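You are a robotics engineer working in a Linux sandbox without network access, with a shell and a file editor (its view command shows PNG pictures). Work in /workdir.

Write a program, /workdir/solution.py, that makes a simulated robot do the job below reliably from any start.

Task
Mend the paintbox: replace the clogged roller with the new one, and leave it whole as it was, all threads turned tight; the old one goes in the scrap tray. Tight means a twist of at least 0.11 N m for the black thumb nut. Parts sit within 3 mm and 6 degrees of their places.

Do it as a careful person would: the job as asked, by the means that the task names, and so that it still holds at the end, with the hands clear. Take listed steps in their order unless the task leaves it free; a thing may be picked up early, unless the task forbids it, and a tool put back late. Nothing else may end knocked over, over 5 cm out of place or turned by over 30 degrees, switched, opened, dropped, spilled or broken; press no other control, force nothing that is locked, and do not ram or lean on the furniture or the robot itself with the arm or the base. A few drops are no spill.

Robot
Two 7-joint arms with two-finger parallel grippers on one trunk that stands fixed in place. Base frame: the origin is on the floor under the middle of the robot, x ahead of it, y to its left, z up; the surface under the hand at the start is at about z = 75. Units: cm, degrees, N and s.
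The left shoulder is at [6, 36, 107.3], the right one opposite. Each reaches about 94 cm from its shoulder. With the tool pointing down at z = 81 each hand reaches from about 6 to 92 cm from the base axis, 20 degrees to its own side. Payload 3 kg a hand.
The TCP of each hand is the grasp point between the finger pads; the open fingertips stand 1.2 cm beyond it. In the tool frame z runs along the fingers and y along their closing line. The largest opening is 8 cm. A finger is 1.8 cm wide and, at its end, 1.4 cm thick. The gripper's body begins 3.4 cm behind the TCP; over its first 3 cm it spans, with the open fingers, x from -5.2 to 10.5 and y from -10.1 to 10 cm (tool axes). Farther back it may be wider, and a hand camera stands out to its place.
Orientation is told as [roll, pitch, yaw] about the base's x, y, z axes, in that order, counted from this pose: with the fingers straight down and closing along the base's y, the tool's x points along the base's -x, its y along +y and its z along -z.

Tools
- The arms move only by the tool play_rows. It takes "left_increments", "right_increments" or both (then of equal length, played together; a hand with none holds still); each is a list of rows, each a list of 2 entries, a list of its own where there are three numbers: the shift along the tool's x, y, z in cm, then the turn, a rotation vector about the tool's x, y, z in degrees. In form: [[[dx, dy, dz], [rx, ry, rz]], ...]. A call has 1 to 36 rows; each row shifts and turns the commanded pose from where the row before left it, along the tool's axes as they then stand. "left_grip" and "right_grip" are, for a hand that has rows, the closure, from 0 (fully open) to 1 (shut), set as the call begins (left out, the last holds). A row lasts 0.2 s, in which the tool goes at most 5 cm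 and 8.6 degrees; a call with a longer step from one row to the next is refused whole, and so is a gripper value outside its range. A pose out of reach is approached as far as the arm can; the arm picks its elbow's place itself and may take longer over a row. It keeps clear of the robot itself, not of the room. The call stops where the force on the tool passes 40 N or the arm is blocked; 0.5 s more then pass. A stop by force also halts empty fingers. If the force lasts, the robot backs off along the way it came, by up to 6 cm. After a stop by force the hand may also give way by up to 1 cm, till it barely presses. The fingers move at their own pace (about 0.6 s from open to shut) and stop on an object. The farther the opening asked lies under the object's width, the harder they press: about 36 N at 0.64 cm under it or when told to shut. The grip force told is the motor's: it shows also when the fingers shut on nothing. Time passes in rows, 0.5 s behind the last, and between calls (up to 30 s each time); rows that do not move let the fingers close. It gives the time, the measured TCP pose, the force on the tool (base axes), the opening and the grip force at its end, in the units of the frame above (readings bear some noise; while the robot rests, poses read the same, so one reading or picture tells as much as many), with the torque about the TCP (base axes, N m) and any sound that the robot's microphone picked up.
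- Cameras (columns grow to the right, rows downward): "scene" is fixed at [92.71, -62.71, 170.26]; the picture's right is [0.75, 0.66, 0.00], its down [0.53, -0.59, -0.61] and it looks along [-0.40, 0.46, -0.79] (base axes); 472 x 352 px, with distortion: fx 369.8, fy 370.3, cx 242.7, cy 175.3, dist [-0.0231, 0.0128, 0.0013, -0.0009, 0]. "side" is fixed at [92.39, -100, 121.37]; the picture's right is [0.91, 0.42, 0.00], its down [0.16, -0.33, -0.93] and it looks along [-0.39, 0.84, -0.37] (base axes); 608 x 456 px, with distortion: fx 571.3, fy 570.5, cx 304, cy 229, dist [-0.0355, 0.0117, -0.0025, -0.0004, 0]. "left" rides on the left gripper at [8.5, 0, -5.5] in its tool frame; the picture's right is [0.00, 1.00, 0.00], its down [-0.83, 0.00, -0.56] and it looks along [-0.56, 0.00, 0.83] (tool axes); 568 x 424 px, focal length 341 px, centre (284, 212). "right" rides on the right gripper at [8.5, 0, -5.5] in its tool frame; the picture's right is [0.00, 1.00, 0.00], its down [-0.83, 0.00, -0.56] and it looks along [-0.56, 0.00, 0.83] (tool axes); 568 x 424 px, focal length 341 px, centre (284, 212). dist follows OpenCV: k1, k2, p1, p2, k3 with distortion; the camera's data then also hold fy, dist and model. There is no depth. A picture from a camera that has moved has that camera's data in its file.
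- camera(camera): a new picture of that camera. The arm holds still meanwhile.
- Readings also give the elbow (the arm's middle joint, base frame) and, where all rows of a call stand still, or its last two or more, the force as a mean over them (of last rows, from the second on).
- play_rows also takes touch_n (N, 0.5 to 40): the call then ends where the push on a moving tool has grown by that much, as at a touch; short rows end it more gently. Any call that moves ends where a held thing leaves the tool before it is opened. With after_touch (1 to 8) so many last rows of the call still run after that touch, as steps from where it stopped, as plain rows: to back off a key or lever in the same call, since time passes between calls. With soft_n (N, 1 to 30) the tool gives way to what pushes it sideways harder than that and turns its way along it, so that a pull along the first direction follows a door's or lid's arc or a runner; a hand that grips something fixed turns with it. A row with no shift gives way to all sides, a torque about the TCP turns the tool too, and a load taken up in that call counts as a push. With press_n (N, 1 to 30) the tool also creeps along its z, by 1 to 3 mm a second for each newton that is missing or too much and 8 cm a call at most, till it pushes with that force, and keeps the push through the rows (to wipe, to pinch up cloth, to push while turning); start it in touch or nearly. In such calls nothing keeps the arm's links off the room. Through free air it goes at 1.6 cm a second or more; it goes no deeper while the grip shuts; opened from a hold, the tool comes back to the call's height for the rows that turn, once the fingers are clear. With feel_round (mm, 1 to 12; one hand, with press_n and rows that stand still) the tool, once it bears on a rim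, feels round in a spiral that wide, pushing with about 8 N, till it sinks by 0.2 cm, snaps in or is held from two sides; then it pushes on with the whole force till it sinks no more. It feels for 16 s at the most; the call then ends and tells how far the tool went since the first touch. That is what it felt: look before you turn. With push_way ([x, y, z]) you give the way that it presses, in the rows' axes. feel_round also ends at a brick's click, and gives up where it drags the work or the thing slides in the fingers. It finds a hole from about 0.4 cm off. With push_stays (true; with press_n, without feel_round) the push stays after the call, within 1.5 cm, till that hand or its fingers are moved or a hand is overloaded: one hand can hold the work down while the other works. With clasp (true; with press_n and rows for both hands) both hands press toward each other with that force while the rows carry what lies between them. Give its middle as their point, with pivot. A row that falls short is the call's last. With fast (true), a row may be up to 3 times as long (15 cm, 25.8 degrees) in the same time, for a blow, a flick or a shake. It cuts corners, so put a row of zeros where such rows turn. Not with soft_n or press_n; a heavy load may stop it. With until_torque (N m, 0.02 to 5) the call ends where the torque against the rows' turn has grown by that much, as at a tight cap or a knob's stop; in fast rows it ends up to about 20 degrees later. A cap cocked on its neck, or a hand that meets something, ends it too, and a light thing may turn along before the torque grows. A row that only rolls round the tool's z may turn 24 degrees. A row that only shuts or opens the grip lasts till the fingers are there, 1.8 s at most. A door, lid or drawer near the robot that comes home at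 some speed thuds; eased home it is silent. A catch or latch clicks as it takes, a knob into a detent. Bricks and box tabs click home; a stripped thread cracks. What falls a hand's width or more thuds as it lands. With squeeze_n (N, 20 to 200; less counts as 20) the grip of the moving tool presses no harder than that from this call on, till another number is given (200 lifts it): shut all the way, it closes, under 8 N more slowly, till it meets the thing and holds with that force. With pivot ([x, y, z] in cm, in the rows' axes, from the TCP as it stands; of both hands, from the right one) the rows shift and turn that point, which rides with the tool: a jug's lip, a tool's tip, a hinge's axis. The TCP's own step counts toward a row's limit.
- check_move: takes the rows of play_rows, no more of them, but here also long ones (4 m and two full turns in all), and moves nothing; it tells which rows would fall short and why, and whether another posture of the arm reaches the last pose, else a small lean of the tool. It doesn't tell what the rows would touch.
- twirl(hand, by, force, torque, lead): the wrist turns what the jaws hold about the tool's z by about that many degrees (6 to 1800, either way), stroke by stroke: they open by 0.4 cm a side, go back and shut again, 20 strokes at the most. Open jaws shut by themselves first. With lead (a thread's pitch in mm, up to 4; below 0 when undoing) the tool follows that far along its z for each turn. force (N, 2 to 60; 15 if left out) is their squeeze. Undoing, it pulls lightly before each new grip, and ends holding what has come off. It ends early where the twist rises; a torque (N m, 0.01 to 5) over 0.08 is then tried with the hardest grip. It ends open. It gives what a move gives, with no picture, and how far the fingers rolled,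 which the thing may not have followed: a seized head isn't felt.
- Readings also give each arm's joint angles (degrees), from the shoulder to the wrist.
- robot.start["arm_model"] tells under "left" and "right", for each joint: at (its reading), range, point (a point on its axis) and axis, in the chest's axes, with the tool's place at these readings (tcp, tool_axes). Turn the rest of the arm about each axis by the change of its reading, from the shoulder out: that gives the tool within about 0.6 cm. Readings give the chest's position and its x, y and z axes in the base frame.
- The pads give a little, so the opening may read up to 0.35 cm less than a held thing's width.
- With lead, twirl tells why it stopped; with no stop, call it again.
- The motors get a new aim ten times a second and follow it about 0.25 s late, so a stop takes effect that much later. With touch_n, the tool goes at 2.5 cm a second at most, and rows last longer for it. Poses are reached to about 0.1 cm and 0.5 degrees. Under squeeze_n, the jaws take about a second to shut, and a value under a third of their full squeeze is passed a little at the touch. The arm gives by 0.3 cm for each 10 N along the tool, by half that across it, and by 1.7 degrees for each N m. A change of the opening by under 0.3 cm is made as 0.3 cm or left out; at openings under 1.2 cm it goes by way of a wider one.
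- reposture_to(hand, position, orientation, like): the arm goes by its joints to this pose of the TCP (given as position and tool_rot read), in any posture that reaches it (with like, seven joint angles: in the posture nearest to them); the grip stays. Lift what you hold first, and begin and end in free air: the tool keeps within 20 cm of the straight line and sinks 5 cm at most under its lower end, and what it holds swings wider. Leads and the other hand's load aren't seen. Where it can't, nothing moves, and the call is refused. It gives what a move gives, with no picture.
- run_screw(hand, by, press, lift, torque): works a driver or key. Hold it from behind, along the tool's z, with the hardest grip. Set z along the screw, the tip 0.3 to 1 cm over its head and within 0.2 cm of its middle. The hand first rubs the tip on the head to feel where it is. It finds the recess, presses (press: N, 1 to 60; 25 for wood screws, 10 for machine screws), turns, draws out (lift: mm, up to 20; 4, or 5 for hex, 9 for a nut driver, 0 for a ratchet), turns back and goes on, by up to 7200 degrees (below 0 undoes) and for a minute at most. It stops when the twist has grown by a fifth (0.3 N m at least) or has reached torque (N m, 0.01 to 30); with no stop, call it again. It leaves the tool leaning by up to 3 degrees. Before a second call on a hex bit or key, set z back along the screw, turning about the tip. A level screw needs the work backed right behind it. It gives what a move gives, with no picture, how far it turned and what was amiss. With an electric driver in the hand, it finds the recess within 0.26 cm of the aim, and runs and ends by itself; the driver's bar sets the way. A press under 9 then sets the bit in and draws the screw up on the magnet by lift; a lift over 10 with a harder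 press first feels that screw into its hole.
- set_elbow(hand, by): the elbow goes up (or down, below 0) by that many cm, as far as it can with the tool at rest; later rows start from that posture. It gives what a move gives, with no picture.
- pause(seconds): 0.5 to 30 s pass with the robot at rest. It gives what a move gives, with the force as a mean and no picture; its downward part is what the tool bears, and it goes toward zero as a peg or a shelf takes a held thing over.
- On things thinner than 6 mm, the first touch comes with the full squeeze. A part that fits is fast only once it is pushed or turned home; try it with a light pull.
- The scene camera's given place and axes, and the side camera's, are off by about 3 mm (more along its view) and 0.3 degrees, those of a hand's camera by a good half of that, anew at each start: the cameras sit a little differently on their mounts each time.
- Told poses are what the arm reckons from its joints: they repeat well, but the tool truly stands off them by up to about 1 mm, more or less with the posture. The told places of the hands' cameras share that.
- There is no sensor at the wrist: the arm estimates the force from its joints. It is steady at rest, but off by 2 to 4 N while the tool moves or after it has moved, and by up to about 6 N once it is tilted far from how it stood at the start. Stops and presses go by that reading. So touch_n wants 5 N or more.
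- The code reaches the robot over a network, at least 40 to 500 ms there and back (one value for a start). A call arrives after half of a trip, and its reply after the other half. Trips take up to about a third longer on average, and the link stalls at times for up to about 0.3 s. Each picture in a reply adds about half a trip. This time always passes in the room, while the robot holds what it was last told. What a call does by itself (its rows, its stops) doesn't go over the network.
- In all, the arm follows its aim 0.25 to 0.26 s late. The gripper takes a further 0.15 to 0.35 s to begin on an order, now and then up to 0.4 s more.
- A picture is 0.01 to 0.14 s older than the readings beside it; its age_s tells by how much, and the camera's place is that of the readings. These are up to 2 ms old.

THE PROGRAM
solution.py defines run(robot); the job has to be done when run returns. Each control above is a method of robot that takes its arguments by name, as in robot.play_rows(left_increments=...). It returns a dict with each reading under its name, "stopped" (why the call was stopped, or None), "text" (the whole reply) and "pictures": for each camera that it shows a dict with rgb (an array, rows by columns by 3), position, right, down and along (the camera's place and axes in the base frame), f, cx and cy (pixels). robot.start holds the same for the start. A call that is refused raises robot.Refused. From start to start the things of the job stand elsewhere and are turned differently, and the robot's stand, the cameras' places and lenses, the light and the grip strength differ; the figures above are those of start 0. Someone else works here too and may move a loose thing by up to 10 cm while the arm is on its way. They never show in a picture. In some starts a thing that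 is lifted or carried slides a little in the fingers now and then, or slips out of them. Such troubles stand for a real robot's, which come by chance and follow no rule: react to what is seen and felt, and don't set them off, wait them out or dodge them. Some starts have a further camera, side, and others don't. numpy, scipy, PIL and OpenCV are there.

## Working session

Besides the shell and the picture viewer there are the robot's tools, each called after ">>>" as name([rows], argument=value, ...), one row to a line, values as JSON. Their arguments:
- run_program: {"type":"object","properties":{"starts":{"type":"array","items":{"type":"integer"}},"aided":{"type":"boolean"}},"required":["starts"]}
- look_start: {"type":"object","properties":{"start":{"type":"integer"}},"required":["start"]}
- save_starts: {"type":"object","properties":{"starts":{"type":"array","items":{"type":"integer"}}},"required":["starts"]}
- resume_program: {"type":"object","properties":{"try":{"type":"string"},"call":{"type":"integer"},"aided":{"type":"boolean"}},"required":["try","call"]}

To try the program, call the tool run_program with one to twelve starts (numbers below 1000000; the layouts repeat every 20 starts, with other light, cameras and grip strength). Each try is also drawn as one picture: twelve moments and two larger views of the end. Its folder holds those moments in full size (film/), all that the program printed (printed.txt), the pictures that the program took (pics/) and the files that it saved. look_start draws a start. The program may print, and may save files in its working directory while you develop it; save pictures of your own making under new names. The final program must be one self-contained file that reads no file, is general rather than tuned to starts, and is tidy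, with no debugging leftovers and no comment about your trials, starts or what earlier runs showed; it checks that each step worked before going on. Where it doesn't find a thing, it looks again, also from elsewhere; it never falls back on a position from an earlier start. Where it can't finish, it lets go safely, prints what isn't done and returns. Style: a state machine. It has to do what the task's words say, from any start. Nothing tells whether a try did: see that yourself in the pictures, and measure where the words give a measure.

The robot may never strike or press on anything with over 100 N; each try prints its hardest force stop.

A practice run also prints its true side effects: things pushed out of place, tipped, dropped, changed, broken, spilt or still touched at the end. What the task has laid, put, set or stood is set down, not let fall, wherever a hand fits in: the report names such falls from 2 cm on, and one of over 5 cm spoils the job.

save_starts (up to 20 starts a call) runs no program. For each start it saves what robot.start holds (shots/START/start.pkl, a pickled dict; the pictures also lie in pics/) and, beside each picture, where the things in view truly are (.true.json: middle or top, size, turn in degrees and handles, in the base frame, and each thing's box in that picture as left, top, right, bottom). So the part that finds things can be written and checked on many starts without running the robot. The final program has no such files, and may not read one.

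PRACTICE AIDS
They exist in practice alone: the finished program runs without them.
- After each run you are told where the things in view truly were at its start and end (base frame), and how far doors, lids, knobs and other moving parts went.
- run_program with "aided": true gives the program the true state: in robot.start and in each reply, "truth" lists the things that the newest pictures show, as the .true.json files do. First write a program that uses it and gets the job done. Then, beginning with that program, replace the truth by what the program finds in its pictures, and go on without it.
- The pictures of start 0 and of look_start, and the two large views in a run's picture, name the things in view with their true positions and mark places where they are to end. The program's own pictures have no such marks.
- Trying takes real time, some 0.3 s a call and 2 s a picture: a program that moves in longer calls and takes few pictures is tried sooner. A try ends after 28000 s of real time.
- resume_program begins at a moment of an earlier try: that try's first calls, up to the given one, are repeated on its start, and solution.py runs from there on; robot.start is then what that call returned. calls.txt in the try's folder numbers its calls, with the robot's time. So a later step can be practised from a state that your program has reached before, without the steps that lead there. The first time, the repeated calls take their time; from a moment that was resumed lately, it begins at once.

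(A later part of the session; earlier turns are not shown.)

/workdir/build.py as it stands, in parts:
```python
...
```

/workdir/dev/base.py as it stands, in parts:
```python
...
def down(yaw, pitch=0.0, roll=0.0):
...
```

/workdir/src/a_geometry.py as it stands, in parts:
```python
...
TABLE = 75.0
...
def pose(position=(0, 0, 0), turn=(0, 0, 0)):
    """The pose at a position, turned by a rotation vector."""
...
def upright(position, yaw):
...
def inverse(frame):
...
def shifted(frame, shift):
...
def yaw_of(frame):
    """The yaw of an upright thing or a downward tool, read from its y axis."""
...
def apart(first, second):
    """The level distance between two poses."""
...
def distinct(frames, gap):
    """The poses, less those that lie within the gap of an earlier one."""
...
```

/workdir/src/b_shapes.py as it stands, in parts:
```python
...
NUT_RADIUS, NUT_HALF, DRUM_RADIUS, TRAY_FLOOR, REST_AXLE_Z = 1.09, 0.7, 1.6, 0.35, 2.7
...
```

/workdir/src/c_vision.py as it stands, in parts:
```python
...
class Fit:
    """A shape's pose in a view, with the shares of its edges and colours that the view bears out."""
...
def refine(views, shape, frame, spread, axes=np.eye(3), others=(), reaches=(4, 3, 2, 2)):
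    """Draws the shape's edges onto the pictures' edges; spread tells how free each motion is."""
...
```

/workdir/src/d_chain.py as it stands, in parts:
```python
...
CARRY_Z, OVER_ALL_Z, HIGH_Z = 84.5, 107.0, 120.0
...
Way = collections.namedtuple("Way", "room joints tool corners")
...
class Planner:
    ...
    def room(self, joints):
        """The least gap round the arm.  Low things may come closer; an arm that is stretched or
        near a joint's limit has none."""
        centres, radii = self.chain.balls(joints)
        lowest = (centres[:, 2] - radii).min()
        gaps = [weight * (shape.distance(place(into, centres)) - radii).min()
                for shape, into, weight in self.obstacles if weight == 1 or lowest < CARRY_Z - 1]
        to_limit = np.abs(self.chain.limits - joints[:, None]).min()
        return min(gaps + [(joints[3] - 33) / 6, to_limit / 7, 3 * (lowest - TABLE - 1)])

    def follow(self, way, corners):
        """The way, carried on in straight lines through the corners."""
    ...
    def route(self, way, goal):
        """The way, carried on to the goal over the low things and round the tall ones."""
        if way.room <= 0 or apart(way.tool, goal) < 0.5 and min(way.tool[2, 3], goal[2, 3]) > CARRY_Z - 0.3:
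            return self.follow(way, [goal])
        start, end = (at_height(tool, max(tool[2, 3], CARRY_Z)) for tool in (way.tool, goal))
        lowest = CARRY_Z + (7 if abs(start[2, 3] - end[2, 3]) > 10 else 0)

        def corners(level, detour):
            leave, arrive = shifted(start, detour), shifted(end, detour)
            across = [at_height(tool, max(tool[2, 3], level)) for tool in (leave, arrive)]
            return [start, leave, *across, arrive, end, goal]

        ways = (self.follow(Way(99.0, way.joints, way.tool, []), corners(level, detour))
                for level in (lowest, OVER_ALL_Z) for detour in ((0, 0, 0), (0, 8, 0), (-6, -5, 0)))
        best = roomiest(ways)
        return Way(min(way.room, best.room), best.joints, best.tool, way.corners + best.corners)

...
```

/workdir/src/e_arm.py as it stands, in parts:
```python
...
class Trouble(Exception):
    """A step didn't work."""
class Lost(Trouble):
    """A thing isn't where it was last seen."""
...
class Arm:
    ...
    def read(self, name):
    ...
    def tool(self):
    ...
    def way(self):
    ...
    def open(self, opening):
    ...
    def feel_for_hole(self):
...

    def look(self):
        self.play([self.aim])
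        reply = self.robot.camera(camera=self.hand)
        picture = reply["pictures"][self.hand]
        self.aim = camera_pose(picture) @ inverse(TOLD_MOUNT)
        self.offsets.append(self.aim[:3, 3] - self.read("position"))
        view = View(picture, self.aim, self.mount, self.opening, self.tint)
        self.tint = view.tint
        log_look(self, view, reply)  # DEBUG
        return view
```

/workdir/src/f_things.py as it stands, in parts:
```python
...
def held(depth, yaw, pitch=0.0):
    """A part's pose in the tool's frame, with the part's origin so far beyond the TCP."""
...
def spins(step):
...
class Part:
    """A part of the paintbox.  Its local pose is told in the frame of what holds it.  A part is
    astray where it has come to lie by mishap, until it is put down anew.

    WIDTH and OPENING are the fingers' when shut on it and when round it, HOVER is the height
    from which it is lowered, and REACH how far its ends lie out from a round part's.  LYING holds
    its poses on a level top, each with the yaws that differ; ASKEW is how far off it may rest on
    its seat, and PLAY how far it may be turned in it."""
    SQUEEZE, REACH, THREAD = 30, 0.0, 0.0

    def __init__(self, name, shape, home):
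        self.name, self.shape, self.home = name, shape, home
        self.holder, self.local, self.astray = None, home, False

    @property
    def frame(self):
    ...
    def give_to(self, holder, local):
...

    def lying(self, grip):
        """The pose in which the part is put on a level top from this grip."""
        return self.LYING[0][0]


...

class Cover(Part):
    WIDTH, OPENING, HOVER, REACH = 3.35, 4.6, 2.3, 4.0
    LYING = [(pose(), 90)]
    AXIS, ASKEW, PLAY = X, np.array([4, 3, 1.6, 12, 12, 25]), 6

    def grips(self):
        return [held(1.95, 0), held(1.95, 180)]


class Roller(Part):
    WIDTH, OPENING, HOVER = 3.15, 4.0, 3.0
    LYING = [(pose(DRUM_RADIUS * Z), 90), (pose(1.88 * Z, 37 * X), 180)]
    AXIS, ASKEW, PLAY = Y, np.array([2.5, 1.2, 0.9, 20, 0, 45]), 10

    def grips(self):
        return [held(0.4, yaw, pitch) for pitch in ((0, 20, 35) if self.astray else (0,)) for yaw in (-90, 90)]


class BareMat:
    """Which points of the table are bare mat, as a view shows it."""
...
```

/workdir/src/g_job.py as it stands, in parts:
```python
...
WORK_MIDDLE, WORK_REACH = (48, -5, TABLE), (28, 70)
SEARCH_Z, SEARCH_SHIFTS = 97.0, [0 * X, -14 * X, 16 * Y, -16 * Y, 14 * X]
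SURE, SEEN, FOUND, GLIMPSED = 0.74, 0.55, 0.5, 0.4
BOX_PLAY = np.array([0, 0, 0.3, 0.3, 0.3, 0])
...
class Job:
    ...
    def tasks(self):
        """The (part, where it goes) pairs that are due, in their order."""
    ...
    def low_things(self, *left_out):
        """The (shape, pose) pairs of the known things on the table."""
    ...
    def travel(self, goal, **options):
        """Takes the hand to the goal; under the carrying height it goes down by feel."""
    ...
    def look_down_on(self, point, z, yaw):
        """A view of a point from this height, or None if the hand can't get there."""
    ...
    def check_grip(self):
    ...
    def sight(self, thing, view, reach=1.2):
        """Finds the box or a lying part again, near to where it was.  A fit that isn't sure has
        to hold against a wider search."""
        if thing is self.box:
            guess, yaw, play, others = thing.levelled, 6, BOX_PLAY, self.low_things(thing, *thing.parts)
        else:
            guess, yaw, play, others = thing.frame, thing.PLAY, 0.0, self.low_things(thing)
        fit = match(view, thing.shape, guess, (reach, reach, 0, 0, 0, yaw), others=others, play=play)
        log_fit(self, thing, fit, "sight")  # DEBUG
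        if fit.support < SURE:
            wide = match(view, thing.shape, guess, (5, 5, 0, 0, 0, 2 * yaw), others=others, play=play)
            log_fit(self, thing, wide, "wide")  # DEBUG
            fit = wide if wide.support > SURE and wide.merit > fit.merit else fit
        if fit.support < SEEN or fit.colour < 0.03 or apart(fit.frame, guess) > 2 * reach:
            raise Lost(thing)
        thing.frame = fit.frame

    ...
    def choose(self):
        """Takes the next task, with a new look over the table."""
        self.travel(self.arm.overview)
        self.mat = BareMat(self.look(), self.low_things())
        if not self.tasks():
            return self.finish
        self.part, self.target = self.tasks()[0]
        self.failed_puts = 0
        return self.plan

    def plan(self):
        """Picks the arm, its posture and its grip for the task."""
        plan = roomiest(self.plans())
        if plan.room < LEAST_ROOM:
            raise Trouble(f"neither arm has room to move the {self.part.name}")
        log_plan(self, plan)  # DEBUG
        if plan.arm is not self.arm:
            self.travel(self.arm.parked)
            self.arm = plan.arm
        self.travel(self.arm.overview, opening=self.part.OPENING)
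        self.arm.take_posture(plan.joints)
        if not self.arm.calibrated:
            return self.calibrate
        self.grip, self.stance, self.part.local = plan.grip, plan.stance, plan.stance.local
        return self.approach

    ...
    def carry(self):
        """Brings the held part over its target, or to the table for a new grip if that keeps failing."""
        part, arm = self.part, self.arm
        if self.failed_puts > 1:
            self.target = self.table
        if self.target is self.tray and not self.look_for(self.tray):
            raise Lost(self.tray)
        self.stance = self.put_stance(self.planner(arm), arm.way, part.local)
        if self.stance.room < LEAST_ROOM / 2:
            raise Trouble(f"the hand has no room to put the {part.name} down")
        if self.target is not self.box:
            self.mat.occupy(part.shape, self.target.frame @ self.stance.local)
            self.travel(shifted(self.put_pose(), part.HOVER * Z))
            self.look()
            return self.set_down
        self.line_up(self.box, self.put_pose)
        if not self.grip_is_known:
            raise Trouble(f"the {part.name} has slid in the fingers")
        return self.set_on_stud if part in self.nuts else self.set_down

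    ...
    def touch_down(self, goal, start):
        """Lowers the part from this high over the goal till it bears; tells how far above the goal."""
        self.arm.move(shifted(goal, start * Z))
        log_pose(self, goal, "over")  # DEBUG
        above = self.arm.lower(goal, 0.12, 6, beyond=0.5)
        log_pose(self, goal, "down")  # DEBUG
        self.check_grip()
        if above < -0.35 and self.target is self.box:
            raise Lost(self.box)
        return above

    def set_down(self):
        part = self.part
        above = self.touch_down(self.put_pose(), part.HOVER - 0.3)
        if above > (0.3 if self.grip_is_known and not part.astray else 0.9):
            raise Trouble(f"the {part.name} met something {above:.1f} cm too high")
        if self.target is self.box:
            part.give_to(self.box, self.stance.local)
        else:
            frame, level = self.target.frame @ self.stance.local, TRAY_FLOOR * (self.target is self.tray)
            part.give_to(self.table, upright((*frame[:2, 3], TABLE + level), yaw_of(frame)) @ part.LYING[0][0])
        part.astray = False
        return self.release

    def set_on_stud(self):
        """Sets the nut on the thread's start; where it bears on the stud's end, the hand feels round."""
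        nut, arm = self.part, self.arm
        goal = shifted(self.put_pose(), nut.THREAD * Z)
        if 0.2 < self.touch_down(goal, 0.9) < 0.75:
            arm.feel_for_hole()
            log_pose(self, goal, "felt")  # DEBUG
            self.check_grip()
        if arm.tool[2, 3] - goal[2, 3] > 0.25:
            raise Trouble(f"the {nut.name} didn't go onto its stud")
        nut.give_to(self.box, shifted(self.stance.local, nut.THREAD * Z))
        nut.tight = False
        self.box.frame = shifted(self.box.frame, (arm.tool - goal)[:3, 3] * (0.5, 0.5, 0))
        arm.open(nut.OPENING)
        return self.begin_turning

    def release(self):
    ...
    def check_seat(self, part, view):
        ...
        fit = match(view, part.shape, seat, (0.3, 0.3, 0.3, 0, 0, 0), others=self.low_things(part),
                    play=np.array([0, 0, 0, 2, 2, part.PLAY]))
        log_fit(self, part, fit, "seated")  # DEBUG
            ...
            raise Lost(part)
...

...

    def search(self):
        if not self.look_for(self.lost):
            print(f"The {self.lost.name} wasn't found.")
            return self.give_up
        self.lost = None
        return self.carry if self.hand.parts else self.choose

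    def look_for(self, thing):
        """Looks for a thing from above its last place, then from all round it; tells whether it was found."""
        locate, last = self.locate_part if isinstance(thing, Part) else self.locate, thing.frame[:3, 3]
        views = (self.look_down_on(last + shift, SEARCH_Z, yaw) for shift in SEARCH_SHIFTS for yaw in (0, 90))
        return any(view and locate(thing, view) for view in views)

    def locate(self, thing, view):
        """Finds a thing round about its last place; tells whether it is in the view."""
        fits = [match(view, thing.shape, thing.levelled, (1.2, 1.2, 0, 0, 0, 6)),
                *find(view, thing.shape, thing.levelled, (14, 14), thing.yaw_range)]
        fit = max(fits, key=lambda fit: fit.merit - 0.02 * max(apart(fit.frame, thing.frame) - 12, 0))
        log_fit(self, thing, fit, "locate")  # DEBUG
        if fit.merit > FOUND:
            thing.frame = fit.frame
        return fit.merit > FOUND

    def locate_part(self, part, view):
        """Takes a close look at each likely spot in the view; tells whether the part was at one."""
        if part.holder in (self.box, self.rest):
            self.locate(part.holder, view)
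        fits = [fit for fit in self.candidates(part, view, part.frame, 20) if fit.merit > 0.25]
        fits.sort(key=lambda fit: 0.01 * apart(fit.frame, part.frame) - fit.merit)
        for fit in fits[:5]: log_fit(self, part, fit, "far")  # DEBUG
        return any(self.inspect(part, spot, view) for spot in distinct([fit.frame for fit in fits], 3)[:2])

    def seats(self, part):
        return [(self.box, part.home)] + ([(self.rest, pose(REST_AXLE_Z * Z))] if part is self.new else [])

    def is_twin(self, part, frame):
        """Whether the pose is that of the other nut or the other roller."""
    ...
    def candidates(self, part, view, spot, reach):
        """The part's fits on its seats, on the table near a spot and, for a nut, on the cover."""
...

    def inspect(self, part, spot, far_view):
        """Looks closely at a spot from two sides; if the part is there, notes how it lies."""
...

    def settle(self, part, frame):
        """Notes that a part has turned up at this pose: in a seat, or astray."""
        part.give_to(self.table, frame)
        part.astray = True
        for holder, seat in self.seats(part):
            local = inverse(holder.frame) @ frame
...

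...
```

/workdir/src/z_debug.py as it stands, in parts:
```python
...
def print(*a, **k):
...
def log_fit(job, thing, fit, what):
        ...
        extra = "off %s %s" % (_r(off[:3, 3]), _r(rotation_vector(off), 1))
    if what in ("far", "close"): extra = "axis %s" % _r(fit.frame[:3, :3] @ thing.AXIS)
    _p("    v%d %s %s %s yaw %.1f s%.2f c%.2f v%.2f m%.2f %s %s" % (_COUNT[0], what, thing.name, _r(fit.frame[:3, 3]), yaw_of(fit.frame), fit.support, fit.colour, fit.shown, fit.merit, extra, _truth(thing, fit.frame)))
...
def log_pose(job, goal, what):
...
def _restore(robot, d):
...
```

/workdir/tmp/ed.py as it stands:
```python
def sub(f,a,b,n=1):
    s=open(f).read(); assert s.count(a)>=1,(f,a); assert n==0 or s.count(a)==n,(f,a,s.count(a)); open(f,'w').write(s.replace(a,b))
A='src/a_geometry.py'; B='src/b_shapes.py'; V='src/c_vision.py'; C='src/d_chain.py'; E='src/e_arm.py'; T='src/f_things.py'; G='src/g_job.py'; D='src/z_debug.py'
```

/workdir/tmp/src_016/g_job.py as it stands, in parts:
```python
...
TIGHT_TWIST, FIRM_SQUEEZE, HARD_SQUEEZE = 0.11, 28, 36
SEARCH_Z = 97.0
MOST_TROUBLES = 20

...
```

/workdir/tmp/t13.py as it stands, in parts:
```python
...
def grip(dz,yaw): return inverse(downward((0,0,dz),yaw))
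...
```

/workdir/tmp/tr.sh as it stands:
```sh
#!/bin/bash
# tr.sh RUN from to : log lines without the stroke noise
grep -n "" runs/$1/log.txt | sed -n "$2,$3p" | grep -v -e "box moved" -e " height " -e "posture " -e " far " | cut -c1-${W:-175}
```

```bash
cd /workdir && cp -r src tmp/src_before_flip && cat > tmp/e1.py <<'EOF'
exec(open('tmp/ed.py').read())
s=open(T).read()
a=s.index('    def lying(self, grip):\n        """The pose in which'); b=s.index('class Cover(Part):')
s=s[:a]+'''    def lying(self, grip, released=False):
        """The pose in which the part is put on a level top from this grip, or then comes to lie."""
        return self.LYING[0][0]


class Nut(Part):
    """A thumb nut.  Its faces look alike, but it threads on from one of them only; it is sided
    while it is known to lie wrong, and is then righted by way of its side."""
    WIDTH, OPENING, SQUEEZE, HOVER = 2.15, 2.75, 20, 2.0
    LYING = [(pose(NUT_HALF * Z), 0), (pose(NUT_RADIUS * Z, -90 * Y), 90)]
    AXIS, ASKEW = Z, np.array([0.5, 0.5, 0.9, 20, 20, 0])
    THREAD, PITCH, SEATED = 0.6, 0.1, 0.22
    GRIP = held(0.75, 0)
    tight, sided = True, False

    @property
    def tilt(self):
        """0 where the nut lies on its face, 90 on its side and 180 upside down."""
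        return 90 * round(1 - self.frame[2, 2])

    @property
    def yaw_play(self):
        return 20 if self.tilt == 90 else 0

    def grips(self):
        return {0: [self.GRIP] + [held(0.9, 0, 20), held(1.0, 0, 35)] * self.astray,
                90: [held(0.6, 0, 75), held(0.6, 0, 90)], 180: [held(0.95, 0, 158)]}[self.tilt]

    def alike(self):
        turns = spins(30) if self.tilt != 90 else [pose()] + [pose(turn=180 * X)] * (not self.sided)
        return [self.local @ turn for turn in turns]

    def lying(self, grip, released=False):
        """A nut that was taken aslant is put down so steeply that it tips over: from its side
        onto its face, or from upside down onto its side."""
        pitch = math.degrees(math.acos(np.clip(-grip[2, 2], -1, 1)))
        tilt = math.radians(180 if pitch > 170 else pitch - 45 if pitch > 120 else max(0, pitch - 38))
        if released:
            tilt = math.pi / 2 * round(1 - math.cos(tilt))
        height = NUT_RADIUS * math.sin(tilt) + NUT_HALF * abs(math.cos(tilt))
        return pose(height * Z, -math.degrees(tilt) * Y)


'''+s[b:]
open(T,'w').write(s)
sub(T,'its seat, and PLAY how far','its seat, and yaw_play how far')
sub(T,'AXIS, ASKEW, PLAY = X,','AXIS, ASKEW, yaw_play = X,')
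sub(T,'AXIS, ASKEW, PLAY = Y,','AXIS, ASKEW, yaw_play = Y,')
sub(G,'thing.PLAY','thing.yaw_play'); sub(G,'part.PLAY','part.yaw_play')
sub(C,'3 * (lowest - TABLE - 1)','3 * (lowest - TABLE - 0.7)')
sub(C,'''        lowest = CARRY_Z + (7 if abs(start[2, 3] - end[2, 3]) > 10 else 0)
''','''        climbs = abs(start[2, 3] - end[2, 3]) > 10
        levels = ((CARRY_Z + 7, 99.0), (OVER_ALL_Z, 99.0)) if climbs else ((CARRY_Z, 99.0), (OVER_ALL_Z, 1.5))
''')
sub(C,'''        ways = (self.follow(Way(99.0, way.joints, way.tool, []), corners(level, detour))
                for level in (lowest, OVER_ALL_Z) for detour in ((0, 0, 0), (0, 8, 0), (-6, -5, 0)))
''','''        ways = (self.follow(Way(room, way.joints, way.tool, []), corners(level, detour))
                for level, room in levels for detour in ((0, 0, 0), (0, 8, 0), (-6, -5, 0)))
''')
sub(C,'''        """The way, carried on to the goal over the low things and round the tall ones."""''',
'''        """The way, carried on to the goal over the low things and round the tall ones.  Between
        low places, a high way counts for little room, as a part would fall far from it."""''')

sub(G,'''SEARCH_Z, SEARCH_SHIFTS = 97.0, [0 * X, -14 * X, 16 * Y, -16 * Y, 14 * X]''',
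'''SEARCH_Z = 97.0
SEARCH_SHIFTS = [(0, 0), (-14, 0), (0, 16), (0, -16), (14, 0), (-20, 22), (-20, -22), (10, 26), (10, -26)]''')
sub(G,'''    def look(self):
        """A new view;''','''    def bring_in(self, arm, **options):
        """Brings an arm over the table, with the other one parked."""
        if arm is not self.arm:
            self.travel(self.arm.parked)
            self.arm = arm
        self.travel(arm.overview, **options)

    def look(self):
        """A new view;''')
sub(G,'''        self.travel(self.arm.overview)
        self.mat = BareMat(self.look(), self.low_things())
        if not self.tasks():
            return self.finish
        self.part, self.target = self.tasks()[0]
        self.failed_puts = 0
        return self.plan
''','''        if not self.tasks():
            return self.finish
        (self.part, self.target), self.failed_puts = self.tasks()[0], 0
        if self.target is self.tray and not self.look_for(self.tray):
            raise Lost(self.tray)
        self.bring_in(self.arm)
        self.mat = BareMat(self.look(), self.low_things())
        return self.plan
''')
sub(G,'''        if plan.arm is not self.arm:
            self.travel(self.arm.parked)
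            self.arm = plan.arm
        self.travel(self.arm.overview, opening=self.part.OPENING)
''','''        self.bring_in(plan.arm, opening=self.part.OPENING)
''')
sub(G,'''        if self.target is self.tray and not self.look_for(self.tray):
            raise Lost(self.tray)
        self.stance = self.put_stance''','''        self.stance = self.put_stance''')
sub(G,'''        if above < -0.35 and self.target is self.box:
            raise Lost(self.box)
        return above
''','''        return above
''')
sub(G,'''        if self.target is self.box:
            part.give_to(self.box, self.stance.local)
        else:
            frame, level = self.target.frame @ self.stance.local, TRAY_FLOOR * (self.target is self.tray)
            part.give_to(self.table, upright((*frame[:2, 3], TABLE + level), yaw_of(frame)) @ part.LYING[0][0])
        part.astray = False
''','''        if self.target is not self.box:
            top = self.target.frame @ self.stance.local @ inverse(part.lying(part.local))
            part.give_to(self.table, top @ part.lying(part.local, released=True))
        elif above > -0.35:
            part.give_to(self.box, self.stance.local)
        else:
            raise Lost(self.box)
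        part.astray = bool(part.frame[2, 2] < 0.5)
''')
sub(G,'''        if 0.2 < self.touch_down(goal, 0.9) < 0.75:
            arm.feel_for_hole()
            log_pose(self, goal, "felt")  # DEBUG
            self.check_grip()
        if arm.tool[2, 3] - goal[2, 3] > 0.25:
            raise Trouble(f"the {nut.name} didn't go onto its stud")
''','''        if 0.2 < self.touch_down(goal, 0.9) < 0.75:
            arm.feel_for_hole()
            log_pose(self, goal, "felt")  # DEBUG
            self.check_grip()
        above = arm.tool[2, 3] - goal[2, 3]
        if above > 0.25:
            raise Trouble(f"the {nut.name} didn't go onto its stud")
        if above < -0.35:
            self.sight(self.box, self.look(), 0.5)
            nut.local, nut.sided, nut.astray, self.target = nut.local @ pose(turn=180 * Y), True, True, self.table
            raise Trouble(f"the {nut.name} slides over the thread, so it is upside down")
''')
s=open(G).read()
a=s.index('    def search(self):'); b=s.index('    def locate(self, thing, view):')
s=s[:a]+'''    def search(self):
        """Looks for what is lost; unless a part is held, the other hand helps."""
        found = self.look_for(self.lost)
        if not found and not self.hand.parts:
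            self.bring_in(next(arm for arm in self.arms if arm is not self.arm))
            found = self.look_for(self.lost)
        if not found:
            print(f"The {self.lost.name} wasn't found.")
            return self.give_up
        self.lost = None
        return self.carry if self.hand.parts else self.choose

    def views_round(self, last):
        """Views from above a thing's last pose and then from all round it, each with its middle."""
        for shift, yaw in itertools.product(SEARCH_SHIFTS, (0, 90)):
            middle = shifted(last, (*shift, 0))
            view = self.look_down_on(middle[:3, 3], SEARCH_Z, yaw)
            if view:
                yield view, middle

    def look_for(self, thing):
        """Looks for a thing till it is sure of it; tells whether it was found."""
        if isinstance(thing, Thing):
            return any(self.locate(thing, view) for view, _ in self.views_round(thing.frame))
        most, best = LIKELY, None
        for support, frame in self.sightings(thing):
            if support > most:
                most, best = support, frame
            if most > SURE:
                break
        if best is not None:
            self.settle(thing, best)
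        return best is not None

'''+s[b:]
a=s.index('    def locate_part(self'); b=s.index('    def seats(self')
s=s[:a]+'''    def sightings(self, part):
        """What a close look shows at each spot where a view from above hints at the part."""
        spots, last = [], part.frame
        for view, middle in self.views_round(last):
            if part.holder in (self.box, self.rest):
                self.locate(part.holder, view)
            fits = [fit for fit in self.candidates(part, view, middle, 20) if fit.merit > 0.25]
            fits.sort(key=lambda fit: 0.01 * apart(fit.frame, last) - fit.merit)
            for fit in fits[:5]: log_fit(self, part, fit, "far")  # DEBUG
            for spot in distinct(spots + [fit.frame for fit in fits], 3)[len(spots):][:2]:
                spots.append(spot)
                yield self.inspect(part, spot)

'''+s[b:]
a=s.index('    def inspect(self'); b=s.index('    def settle(self')
s=s[:a]+'''    def inspect(self, part, spot):
        """Looks closely at a spot from three sides.  Gives the support that two of the views
        lend to the part's best pose there, and that pose."""
        z, others = max(CARRY_Z + 1, spot[2, 3] + 7), self.low_things(part)
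        views = [view for view in (self.look_down_on(spot[:3, 3], z, yaw) for yaw in (0, 60, 120)) if view]
        found = [(0.0, spot)]
        for start in (fit.frame for view in views for fit in self.candidates(part, view, spot, 0)[:2]):
            frame = refine(views, part.shape, start, part.ASKEW, start[:3, :3], others, (10, 6, 4, 3, 2, 2))
            fits = [Fit(view, part.shape, frame, others) for view in views]
            log_fit(self, part, fits[0], "close " + str([round(fit.support, 2) for fit in fits]))  # DEBUG
            if len(fits) > 1 and max(fit.colour for fit in fits) > 0.15 and not self.is_twin(part, frame):
                found.append((sorted(fit.support for fit in fits)[-2], frame))
        return max(found, key=lambda item: item[0])

'''+s[b:]
open(G,'w').write(s)
sub(G,'SURE, SEEN, FOUND, GLIMPSED = 0.74, 0.55, 0.5, 0.4','SURE, LIKELY, SEEN, FOUND, GLIMPSED = 0.74, 0.62, 0.55, 0.5, 0.4')
sub(G,'''        part.give_to(self.table, frame)
        part.astray = True
''','''        part.give_to(self.table, frame)
        part.astray, part.sided = True, False
''')
sub(D,'if what in ("far", "close"):','if what[:3] in ("far", "clo"):')
EOF
python3 tmp/e1.py && python3 build.py && timeout 500 python3 tmp/p2.py
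```

```text
1855 lines; longest 241
0 - P L0:2.7/270 L10:2.9/180 L0:5.8/0 L10:2.5/0 L0:5.4/0 L0:5.9/0 L10:2.6/270 L0:2.7/270
1 - P L10:2.7/270 L0:3.2/270 L20:2.6/0 L10:2.5/0 L0:2.5/0 L20:2.5/0 L0:3.2/270 L10:2.6/270
2 L P L0:3.6/270 L0:4.9/270 L0:3.7/0 R0:5.4/0 (4s) R10:3.9/0 R0:4.7/0 R0:2.7/270 L0:2.9/270
3 L P L0:2.7/270 L0:2.5/270 L10:2.4/0 L0:3.7/0 L0:5.3/0 L10:2.4/0 L0:2.5/270 L0:2.7/270
4 L P L0:5.6/270 L0:5.3/270 L0:2.9/0 L0:4.7/0 R0:4.4/0 R10:3.6/0 R0:4.2/270 R0:6.1/270
5 - P L0:2.9/270 L0:2.8/270 L10:2.5/0 L0:3.9/0 L0:5.3/0 L10:2.6/0 L0:2.8/270 L0:2.9/270
6 - P L0:2.5/270 L0:4.4/270 L0:3.9/0 L0:3.4/0 L0:5.4/0 L0:6.2/0 L0:4.0/270 L10:2.7/270
7 L P L0:3.7/270 L0:4.4/270 L0:7.2/0 L0:5.0/0 L0:4.4/0 L0:3.2/0 L0:4.4/270 L0:3.2/270
8 L P L0:4.9/270 R0:4.0/270 R0:3.7/0 R0:5.4/0 R0:2.6/0 R0:3.7/0 R0:4.0/270 R0:4.6/270
9 - P L0:3.6/270 L0:2.5/270 L0:2.9/0 L10:2.5/0 L0:5.3/0 L0:2.9/0 L0:2.5/270 L0:3.6/270
10 L P L0:5.7/270 R0:3.1/270 R0:3.8/0 R0:5.3/0 R0:3.0/0 R0:3.9/0 R0:2.9/270 R0:3.6/270
11 L P L0:4.2/270 L-10:2.3/180 L0:6.4/0 L0:4.7/0 R0:5.4/0 R0:6.5/0 L-10:2.3/180 L0:4.0/270
12 - P L10:3.0/180 L0:3.6/270 L10:2.5/0 R0:4.0/0 (4s) R0:5.4/0 L10:2.5/0 L0:3.6/270 L10:2.9/180
13 L P L0:3.5/270 L0:3.7/270 L0:4.1/0 L0:5.0/0 L0:2.7/0 L0:5.0/0 L0:3.7/270 L0:3.6/270
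14 L P L0:4.1/270 L0:3.4/270 L0:2.9/0 L0:2.5/0 L0:4.4/0 L0:2.9/0 L0:3.3/270 L0:4.1/270
15 L P L0:3.8/270 L0:3.1/270 L10:2.5/0 L10:2.5/0 L0:2.6/0 L10:2.5/0 L0:2.7/270 L0:3.8/270
16 - P L10:2.6/180 L0:4.6/270 L0:2.7/0 L0:4.1/0 L0:4.2/0 L0:2.7/0 L0:4.7/270 L20:2.9/180
17 - P R0:2.8/270 L0:4.4/270 L10:2.4/0 L0:2.5/0 L0:5.3/0 L10:2.5/0 L0:4.3/270 L10:2.5/270
18 L P L0:3.6/270 L0:3.1/270 L0:4.0/0 L10:2.5/0 L0:5.1/0 L0:4.0/0 L0:3.1/270 L0:3.6/270
19 - P L0:4.2/270 L0:5.0/270 L0:8.0/0 L10:2.8/0 L0:5.3/0 L0:3.4/0 L0:4.9/270 L0:3.8/270
```

```bash
cd /workdir && ls runs/023_start47/state_11*  runs/023_start47/state_120* ; grep -l _restore tmp/*.py; grep -n -e "^11[0-9][0-9] " runs/023_start47/log.txt | tail -8; awk '$2>1165 && $2<1182' runs/023_start47/calls.txt
```

```text
runs/023_start47/state_1127_choose.json
runs/023_start47/state_1156_lift.json
runs/023_start47/state_1160_carry.json
runs/023_start47/state_1174_choose.json
runs/023_start47/state_1203_lift.json
runs/023_start47/state_1206_carry.json
tmp/sol_018.py
531:1157 LIFT first nut left
533:1160 CARRY first nut left
535:1166 SET_DOWN first nut left
538:1171 RELEASE first nut left
540:1174 CHOOSE first nut left
541:1179 PLAN first nut left
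544:1184 APPROACH first nut left
548:1195 GRASP first nut left
738 1165.8 s play_rows
739 1165.9 s camera
740 1166.8 s play_rows
741 1170.8 s play_rows
742 1172.0 s play_rows
743 1173.3 s play_rows
744 1174.1 s play_rows
745 1174.2 s camera
746 1178.6 s play_rows
747 1179.4 s play_rows
748 1179.5 s camera
749 1180.9 s play_rows
```

```bash
cd /workdir && cat > tmp/res.py <<'EOF'

def run(robot):
    job = _restore(robot, _STATE)
    job.survey = job.choose
    job.run()
EOF
python3 build.py runs/023_start47/state_1174_choose.json tmp/res.py
```

```text
1863 lines; longest 17601
```

>>> resume_program(try="023_start47", call=745, aided=true)

```text
start 47: the program ran to its end; ended at 2274 s after 773 calls; force stops 0; side effects: none; picture: runs/025_start47/film.png
truly, at the start (base frame, cm): paintbox middle [63.5, 1.4, 77.8], turned 93.0 degrees; new roller middle [68.6, -12.2, 77.7], turned 80.0 degrees; roller cover middle [63.5, 1.4, 80.0], turned 93.0 degrees; black thumb nut middle [63.8, -3.7, 80.2], turned 93.0 degrees; black thumb nut middle [63.2, 6.6, 80.2], turned 93.0 degrees; clogged roller middle [63.5, 1.4, 78.4], turned 93.0 degrees; scrap tin top [58.4, 26.7, 75.4], turned -107.0 degrees; scrap tray middle [58.4, 26.7, 76.4], turned -107.0 degrees; rivet press ram middle [84.0, 30.0, 89.5], slid to -0.0 (shut 0.0, open 2.6); rivet press lever middle [87.8, 33.4, 103.9], turned to -0.0 degrees (shut 0.0, open 55.0); brown whisker middle [73.8, 20.4, 75.6], turned -62.0 degrees; crooked brown whisker middle [75.9, 20.9, 75.6], turned 144.0 degrees; brown nose middle [75.1, 18.1, 75.5], turned 96.0 degrees; brown cat holder middle [74.4, 18.0, 75.3], turned 96.0 degrees; brown whisker middle [74.4, 15.5, 75.6], turned 74.0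 degrees; brown whisker middle [76.3, 15.7, 75.6], turned -62.0 degrees
truly, at the end (base frame, cm): paintbox middle [63.3, 1.5, 77.8], turned 94.0 degrees; new roller middle [63.2, 1.5, 78.4], turned 94.0 degrees; roller cover middle [63.3, 1.5, 80.0], turned 94.0 degrees; black thumb nut middle [63.7, -3.6, 80.2], turned -171.0 degrees; black thumb nut middle [62.9, 6.7, 80.2], turned 143.0 degrees; clogged roller middle [58.4, 27.0, 77.0], turned 73.0 degrees; scrap tin top [58.4, 26.7, 75.4], turned -107.0 degrees; leaflet middle [52.0, -41.2, 88.3], turned -90.0 degrees
truly, parts that move: rivet press ram slides from 0 (shut) to 26 (open) mm: -0 at the start, -0 to -0 on the way, -0 at the end; rivet press lever turns from 0 (shut) to 55 (open) degrees: -0 at the start, -0 to -0 on the way, -0 at the end
Trouble in state set_on_stud: the first nut slides over the thread, so it is upside down
Trouble in state set_on_stud: the second nut slides over the thread, so it is upside down
Trouble in state carry: stopped in row 6 (left hand): the held thing left the tool; the commanded pose is now the measured one
Trouble in state lift: stopped in row 1 (left hand): the held thing left the tool; the commanded pose is now the measured one
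Trouble in state set_on_stud: the second nut slides over the thread, so it is upside down
The paintbox is mended.
```

```bash
cd /workdir && W=150 tmp/tr.sh 025_start47 1 2000 | grep -v -e " close " -e "in hand" -e "sight paintbox" -e gauge | head -150
```

```text
1:1174 CHOOSE first nut left
2:1179 PLAN first nut left
3:    plan left room 4.5 joints [46.0, 7.0, -16.0, 93.0, 12.0, 97.0, 29.0] stroke 90 cpu 1
5:1184 APPROACH first nut left
6:    v2 sight first nut [54.95, 15.08, 75.7] yaw -60.0 s0.94 c0.73 v1.00 m0.80  
7:    v3 sight first nut [54.97, 15.07, 75.7] yaw -60.0 s0.85 c0.24 v1.00 m0.41  
8:    at part err [0.02, 0.02, -0.06] [-0.2, -0.0, -0.2] F [-1.0, -1.0, 2.8] open 2.74 J [33.0, 31.0, -9.0, 129.0, 13.0, 21.0, -46.0]
9:1196 GRASP first nut left
10:1204 LIFT first nut left
12:1208 CARRY first nut left
18:1218 SET_ON_STUD first nut left
19:    over err [-0.03, -0.01, 0.93] [-0.0, 0.2, -0.2] F [-0.1, -0.6, 1.6] open 2.15 J [36.0, 45.0, -1.0, 89.0, 1.0, 46.0, -52.0]
20:    down err [-0.0, 0.0, -0.46] [-0.0, 0.2, -0.2] F [-0.1, -0.6, 1.8] open 2.15 J [35.0, 46.0, -1.0, 89.0, 1.0, 45.0, -52.0]
23:## Trouble in state set_on_stud: the first nut slides over the thread, so it is upside down
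24:1223 RECOVER first nut left
25:1227 CARRY first nut left
27:1233 SET_DOWN first nut left
28:    over err [-0.07, 0.04, 1.64] [0.1, 0.1, -0.4] F [-0.4, -0.2, 2.0] open 2.15 J [31.0, 23.0, -1.0, 140.0, 1.0, 17.0, -62.0]
29:    down err [-0.05, 0.05, 0.03] [0.1, 0.1, -0.4] F [-0.5, 0.0, 2.3] open 2.15 J [30.0, 26.0, -1.0, 140.0, 1.0, 15.0, -62.0]
30:1238 RELEASE first nut left
31:    v11 sight first nut [47.43, 12.54, 75.7] yaw -90.0 s0.91 c0.52 v1.00 m0.66  T[47.3, 12.5, 75.7] -121.0/180
32:1241 CHOOSE first nut left
33:1246 PLAN first nut left
34:    plan left room 1.8 joints [46.0, 7.0, -16.0, 93.0, 12.0, 97.0, 29.0] stroke 0 cpu 14
36:1259 APPROACH first nut left
37:    v13 sight first nut [47.44, 12.52, 75.7] yaw -90.0 s0.88 c0.49 v1.00 m0.62  T[47.3, 12.5, 75.7] -121.0/180
38:    v14 sight first nut [47.44, 12.47, 75.7] yaw -90.0 s0.76 c0.31 v1.00 m0.43  T[47.3, 12.5, 75.7] -121.0/180
39:    at part err [-0.07, -0.03, -0.07] [-0.1, 0.3, -0.4] F [-1.1, 0.7, 1.9] open 2.74 J [46.0, 27.0, -15.0, 136.0, 80.0, 26.0, -133.0]
40:1272 GRASP first nut left
41:1273 LIFT first nut left
43:1277 CARRY first nut left
45:1288 SET_DOWN first nut left
46:    over err [0.01, -0.03, 1.71] [0.2, 0.2, -0.0] F [-0.1, -1.4, 1.3] open 2.11 J [116.0, 69.0, -71.0, 134.0, -65.0, -20.0, -36.0]
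47:    down err [-0.0, -0.04, -0.09] [0.2, 0.2, 0.1] F [-0.7, -0.4, 1.6] open 2.11 J [116.0, 73.0, -69.0, 133.0, -62.0, -22.0, -36.0]
48:1294 RELEASE first nut left
49:    v17 sight first nut [44.57, -0.29, 76.09] yaw -179.9 s0.74 c0.72 v1.00 m0.63  T[44.4, -0.3, 76.1] 89.0/90
50:1297 CHOOSE first nut left
51:1305 PLAN first nut left
52:    plan left room 3.4 joints [-35.0, 22.0, 78.0, 93.0, -8.0, 97.0, 46.0] stroke 0 cpu 17
54:1311 APPROACH first nut left
55:    v19 sight first nut [44.54, -0.29, 76.09] yaw -179.0 s0.91 c0.80 v1.00 m0.81  T[44.4, -0.3, 76.1] 89.0/90
56:    v20 sight first nut [44.5, -0.29, 76.09] yaw 179.7 s0.88 c0.87 v1.00 m0.82  T[44.4, -0.3, 76.1] 89.0/90
57:    at part err [-0.08, -0.01, 0.01] [-0.0, -0.0, -0.1] F [0.1, -0.4, 3.1] open 2.74 J [-24.0, 70.0, 66.0, 116.0, -64.0, 63.0, -103.0]
58:1326 GRASP first nut left
59:1327 LIFT first nut left
61:1330 CARRY first nut left
63:1340 SET_DOWN first nut left
64:    over err [0.01, 0.02, 1.63] [0.1, -0.4, 0.2] F [0.4, -0.2, 3.5] open 2.11 J [-11.0, 54.0, 48.0, 102.0, -42.0, 86.0, 14.0]
65:    down err [0.04, -0.02, 0.0] [0.1, -0.4, 0.2] F [0.5, -0.4, 4.4] open 2.11 J [-10.0, 56.0, 47.0, 102.0, -43.0, 85.0, 14.0]
66:1345 RELEASE first nut left
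67:    v23 sight first nut [50.56, 11.66, 75.7] yaw -45.0 s0.89 c0.79 v1.00 m0.79  T[50.4, 11.6, 75.7] 167.0/0
68:1349 CHOOSE first nut left
69:1353 PLAN first nut left
70:    plan left room 2.6 joints [-82.0, -28.0, 97.0, 91.0, 32.0, 105.0, 13.0] stroke 90 cpu 18
72:1357 APPROACH first nut left
73:    v25 sight first nut [50.56, 11.61, 75.7] yaw -45.0 s0.95 c0.75 v1.00 m0.82  T[50.4, 11.6, 75.7] 167.0/0
74:    v26 sight first nut [50.56, 11.63, 75.7] yaw -45.0 s0.88 c0.39 v1.00 m0.55  T[50.4, 11.6, 75.7] 167.0/0
75:    at part err [-0.04, -0.01, -0.07] [-0.1, -0.1, -0.0] F [0.2, -0.5, 2.5] open 2.74 J [-101.0, -41.0, 136.0, 129.0, 58.0, 33.0, -56.0]
76:1368 GRASP first nut left
77:1376 LIFT first nut left
79:1380 CARRY first nut left
85:1390 SET_ON_STUD first nut left
86:    over err [-0.01, -0.03, 0.91] [-0.3, -0.1, -0.6] F [-0.2, 0.2, 1.6] open 2.11 J [-110.0, -57.0, 135.0, 86.0, 46.0, 57.0, -46.0]
87:    down err [-0.0, -0.0, 0.13] [-0.4, -0.2, -0.5] F [-0.6, -0.5, 2.4] open 2.11 J [-111.0, -58.0, 135.0, 86.0, 46.0, 56.0, -46.0]
88:1398 BEGIN_TURNING first nut left
89:    stroke 180 -> 180
90:1399 SCREW first nut left
133:1506 TIGHTEN first nut left
143:1561 RELEASE first nut left
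146:    v49 seated first nut [63.83, -3.83, 80.23] yaw 93.2 s0.91 c0.96 v1.00 m0.89 off [-0.02, 0.07, 0.09] [-0.1, 0.3, -0.0] T[63.7, -3.8, 80.2] -172
147:1564 CHOOSE first nut left
148:1569 PLAN second nut left
149:    plan left room 2.8 joints [-35.0, 22.0, 78.0, 93.0, -8.0, 97.0, 46.0] stroke 90 cpu 26
151:1572 APPROACH second nut left
152:    v51 sight second nut [47.41, 5.94, 75.7] yaw -90.0 s0.96 c0.38 v1.00 m0.59  T[47.3, 6.0, 75.7] 1.0/180
153:    v52 sight second nut [47.41, 5.98, 75.7] yaw -90.0 s0.92 c0.61 v1.00 m0.72  T[47.3, 6.0, 75.7] 1.0/180
154:    at part err [0.02, -0.04, 0.02] [-0.0, -0.1, -0.2] F [0.3, 0.2, 1.9] open 2.70 J [-22.0, 48.0, 52.0, 127.0, -67.0, 40.0, -10.0]
155:1584 GRASP second nut left
156:1592 LIFT second nut left
158:1596 CARRY second nut left
164:1607 SET_ON_STUD second nut left
165:    over err [0.05, -0.02, 0.94] [-0.4, -0.0, -0.1] F [-0.5, -0.9, 1.1] open 2.15 J [-19.0, 54.0, 53.0, 102.0, -53.0, 54.0, -29.0]
166:    down err [0.02, -0.01, -0.46] [-0.4, -0.0, -0.1] F [-0.8, -1.0, 1.8] open 2.15 J [-18.0, 55.0, 52.0, 101.0, -54.0, 53.0, -29.0]
169:## Trouble in state set_on_stud: the second nut slides over the thread, so it is upside down
170:1612 RECOVER second nut left
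171:1616 CARRY second nut left
173:1621 SET_DOWN second nut left
174:    over err [-0.03, -0.06, 1.74] [0.2, -0.2, -0.2] F [-0.5, 0.1, 1.1] open 2.15 J [-30.0, 43.0, 52.0, 131.0, -63.0, 38.0, -20.0]
175:    down err [0.02, -0.01, 0.04] [0.1, 0.1, -0.3] F [-1.1, -0.1, 2.9] open 2.15 J [-28.0, 45.0, 50.0, 130.0, -65.0, 37.0, -19.0]
176:1626 RELEASE second nut left
177:    v60 sight second nut [50.03, 12.45, 75.7] yaw -90.0 s0.88 c0.47 v1.00 m0.60  T[49.9, 12.5, 75.7] 46.0/180
178:1630 CHOOSE second nut left
179:1635 PLAN second nut left
180:    plan left room 1.8 joints [46.0, 7.0, -16.0, 93.0, 12.0, 97.0, 29.0] stroke 0 cpu 40
182:1651 APPROACH second nut left
183:    v62 sight second nut [50.03, 12.44, 75.7] yaw -30.0 s0.87 c0.67 v1.00 m0.71  T[49.9, 12.5, 75.7] 46.0/180
184:    v63 sight second nut [50.08, 12.41, 75.7] yaw -30.0 s0.80 c0.30 v1.00 m0.43  T[49.9, 12.5, 75.7] 46.0/180
185:    at part err [-0.03, 0.08, 0.03] [-0.2, -0.3, -0.2] F [0.3, -1.1, 1.4] open 2.74 J [16.0, 32.0, 16.0, 145.0, 23.0, -20.0, -25.0]
186:1663 GRASP second nut left
187:1664 LIFT second nut left
189:1668 CARRY second nut left
191:1678 SET_DOWN second nut left
192:    over err [-0.03, 0.01, 1.68] [0.2, -0.1, -0.1] F [-1.1, -0.9, 1.4] open 2.11 J [60.0, 30.0, -10.0, 128.0, -60.0, 48.0, -32.0]
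193:    down err [-0.0, 0.01, -0.0] [0.2, -0.1, -0.1] F [-1.5, -0.4, 2.8] open 2.11 J [60.0, 32.0, -10.0, 127.0, -61.0, 47.0, -30.0]
194:1683 RELEASE second nut left
195:    v66 sight second nut [44.8, 4.58, 76.09] yaw -131.4 s0.73 c0.94 v1.00 m0.71  T[44.7, 4.6, 76.1] -45.0/90
196:    v66 wide second nut [44.78, 4.58, 76.09] yaw -135.9 s0.69 c0.95 v1.00 m0.67  T[44.7, 4.6, 76.1] -45.0/90
197:1687 CHOOSE second nut left
198:1694 PLAN second nut left
199:    plan left room 3.4 joints [-82.0, -28.0, 97.0, 91.0, 32.0, 105.0, 13.0] stroke 0 cpu 43
201:1700 APPROACH second nut left
202:    v68 sight second nut [44.79, 4.56, 76.09] yaw -135.4 s0.92 c0.74 v1.00 m0.79  T[44.7, 4.6, 76.1] -45.0/90
203:    v69 sight second nut [44.72, 4.55, 76.09] yaw -135.3 s0.85 c0.73 v1.00 m0.73  T[44.7, 4.6, 76.1] -45.0/90
204:    at part err [-0.02, 0.02, -0.0] [-0.0, 0.1, 0.0] F [-0.4, 0.4, 1.8] open 2.74 J [-12.0, 39.0, 42.0, 133.0, -27.0, 24.0, -86.0]
205:1714 GRASP second nut left
206:1715 LIFT second nut left
208:1718 CARRY second nut left
209:    !! 1720.3 stopped in row 6 (left hand): the held thing left the tool; the commanded pose is now the measured one
210:## Trouble in state carry: stopped in row 6 (left hand): the held thing left the tool; the commanded pose is now the measured one
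211:1720 RECOVER second nut left
212:1723 SEARCH second nut left
230:    settled second nut in table [40.5, -4.06, 75.68] axis [-0.01, -0.05, 1.0] astray True
231:1766 CHOOSE second nut left
232:1773 PLAN second nut left
233:    plan left room 3.0 joints [-35.0, 53.0, 100.0, 91.0, -34.0, 106.0, 66.0] stroke 0 cpu 63
235:1776 APPROACH second nut left
236:    v79 sight second nut [40.51, -4.06, 75.68] yaw -83.8 s0.99 c0.42 v1.00 m0.64  T[40.4, -4.0, 75.7] -28.0/180
237:    v80 sight second nut [40.55, -4.1, 75.68] yaw -83.8 s0.87 c0.72 v1.00 m0.73  T[40.4, -4.0, 75.7] -28.0/180
238:    at part err [0.01, 0.03, 0.0] [0.1, -0.0, -0.3] F [-0.4, -0.5, 2.0] open 2.77 J [-20.0, 75.0, 70.0, 121.0, -86.0, 68.0, 14.0]
239:1787 GRASP second nut left
240:1789 LIFT second nut left
242:1792 CARRY second nut left
244:1798 SET_DOWN second nut left
245:    over err [-0.01, -0.07, 1.76] [-0.1, 0.1, -0.4] F [-0.5, -0.5, 1.1] open 2.15 J [-41.0, 73.0, 72.0, 128.0, -87.0, 66.0, -6.0]
246:    down err [0.02, -0.08, 0.07] [-0.1, 0.1, -0.4] F [-0.3, -0.5, 2.3] open 2.15 J [-40.0, 74.0, 70.0, 127.0, -88.0, 65.0, -6.0]
247:1803 RELEASE second nut left
248:    v83 sight second nut [47.49, 7.52, 75.7] yaw -90.0 s0.91 c0.44 v1.00 m0.61  T[47.3, 7.5, 75.7] -34.0/180
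249:1807 CHOOSE second nut left
250:1812 PLAN second nut left
251:    plan left room 3.3 joints [46.0, 7.0, -16.0, 93.0, 12.0, 97.0, 29.0] stroke 90 cpu 64
253:1817 APPROACH second nut left
254:    v85 sight second nut [47.47, 7.48, 75.7] yaw -90.0 s0.96 c0.42 v1.00 m0.62  T[47.3, 7.5, 75.7] -34.0/180
255:    v86 sight second nut [47.47, 7.45, 75.7] yaw -90.0 s0.89 c0.57 v1.00 m0.67  T[47.3, 7.5, 75.7] -34.0/180
256:    at part err [-0.02, 0.07, 0.03] [0.2, -0.3, -0.2] F [-0.6, 0.2, 2.7] open 2.74 J [43.0, 28.0, -6.0, 135.0, 9.0, 17.0, -62.0]
257:1829 GRASP second nut left
258:1837 LIFT second nut left
259:    !! 1839.9 stopped in row 1 (left hand): the held thing left the tool; the commanded pose is now the measured one
260:## Trouble in state lift: stopped in row 1 (left hand): the held thing left the tool; the commanded pose is now the measured one
261:1840 RECOVER second nut left
262:1844 SEARCH second nut left
```

```bash
cd /workdir && df -h . | tail -1; du -sh runs; cp -r src tmp/src_025; python3 build.py
```

```text
/dev/vda        252G  3.5G   78G   5% /
2.0G	runs
1855 lines; longest 241
```

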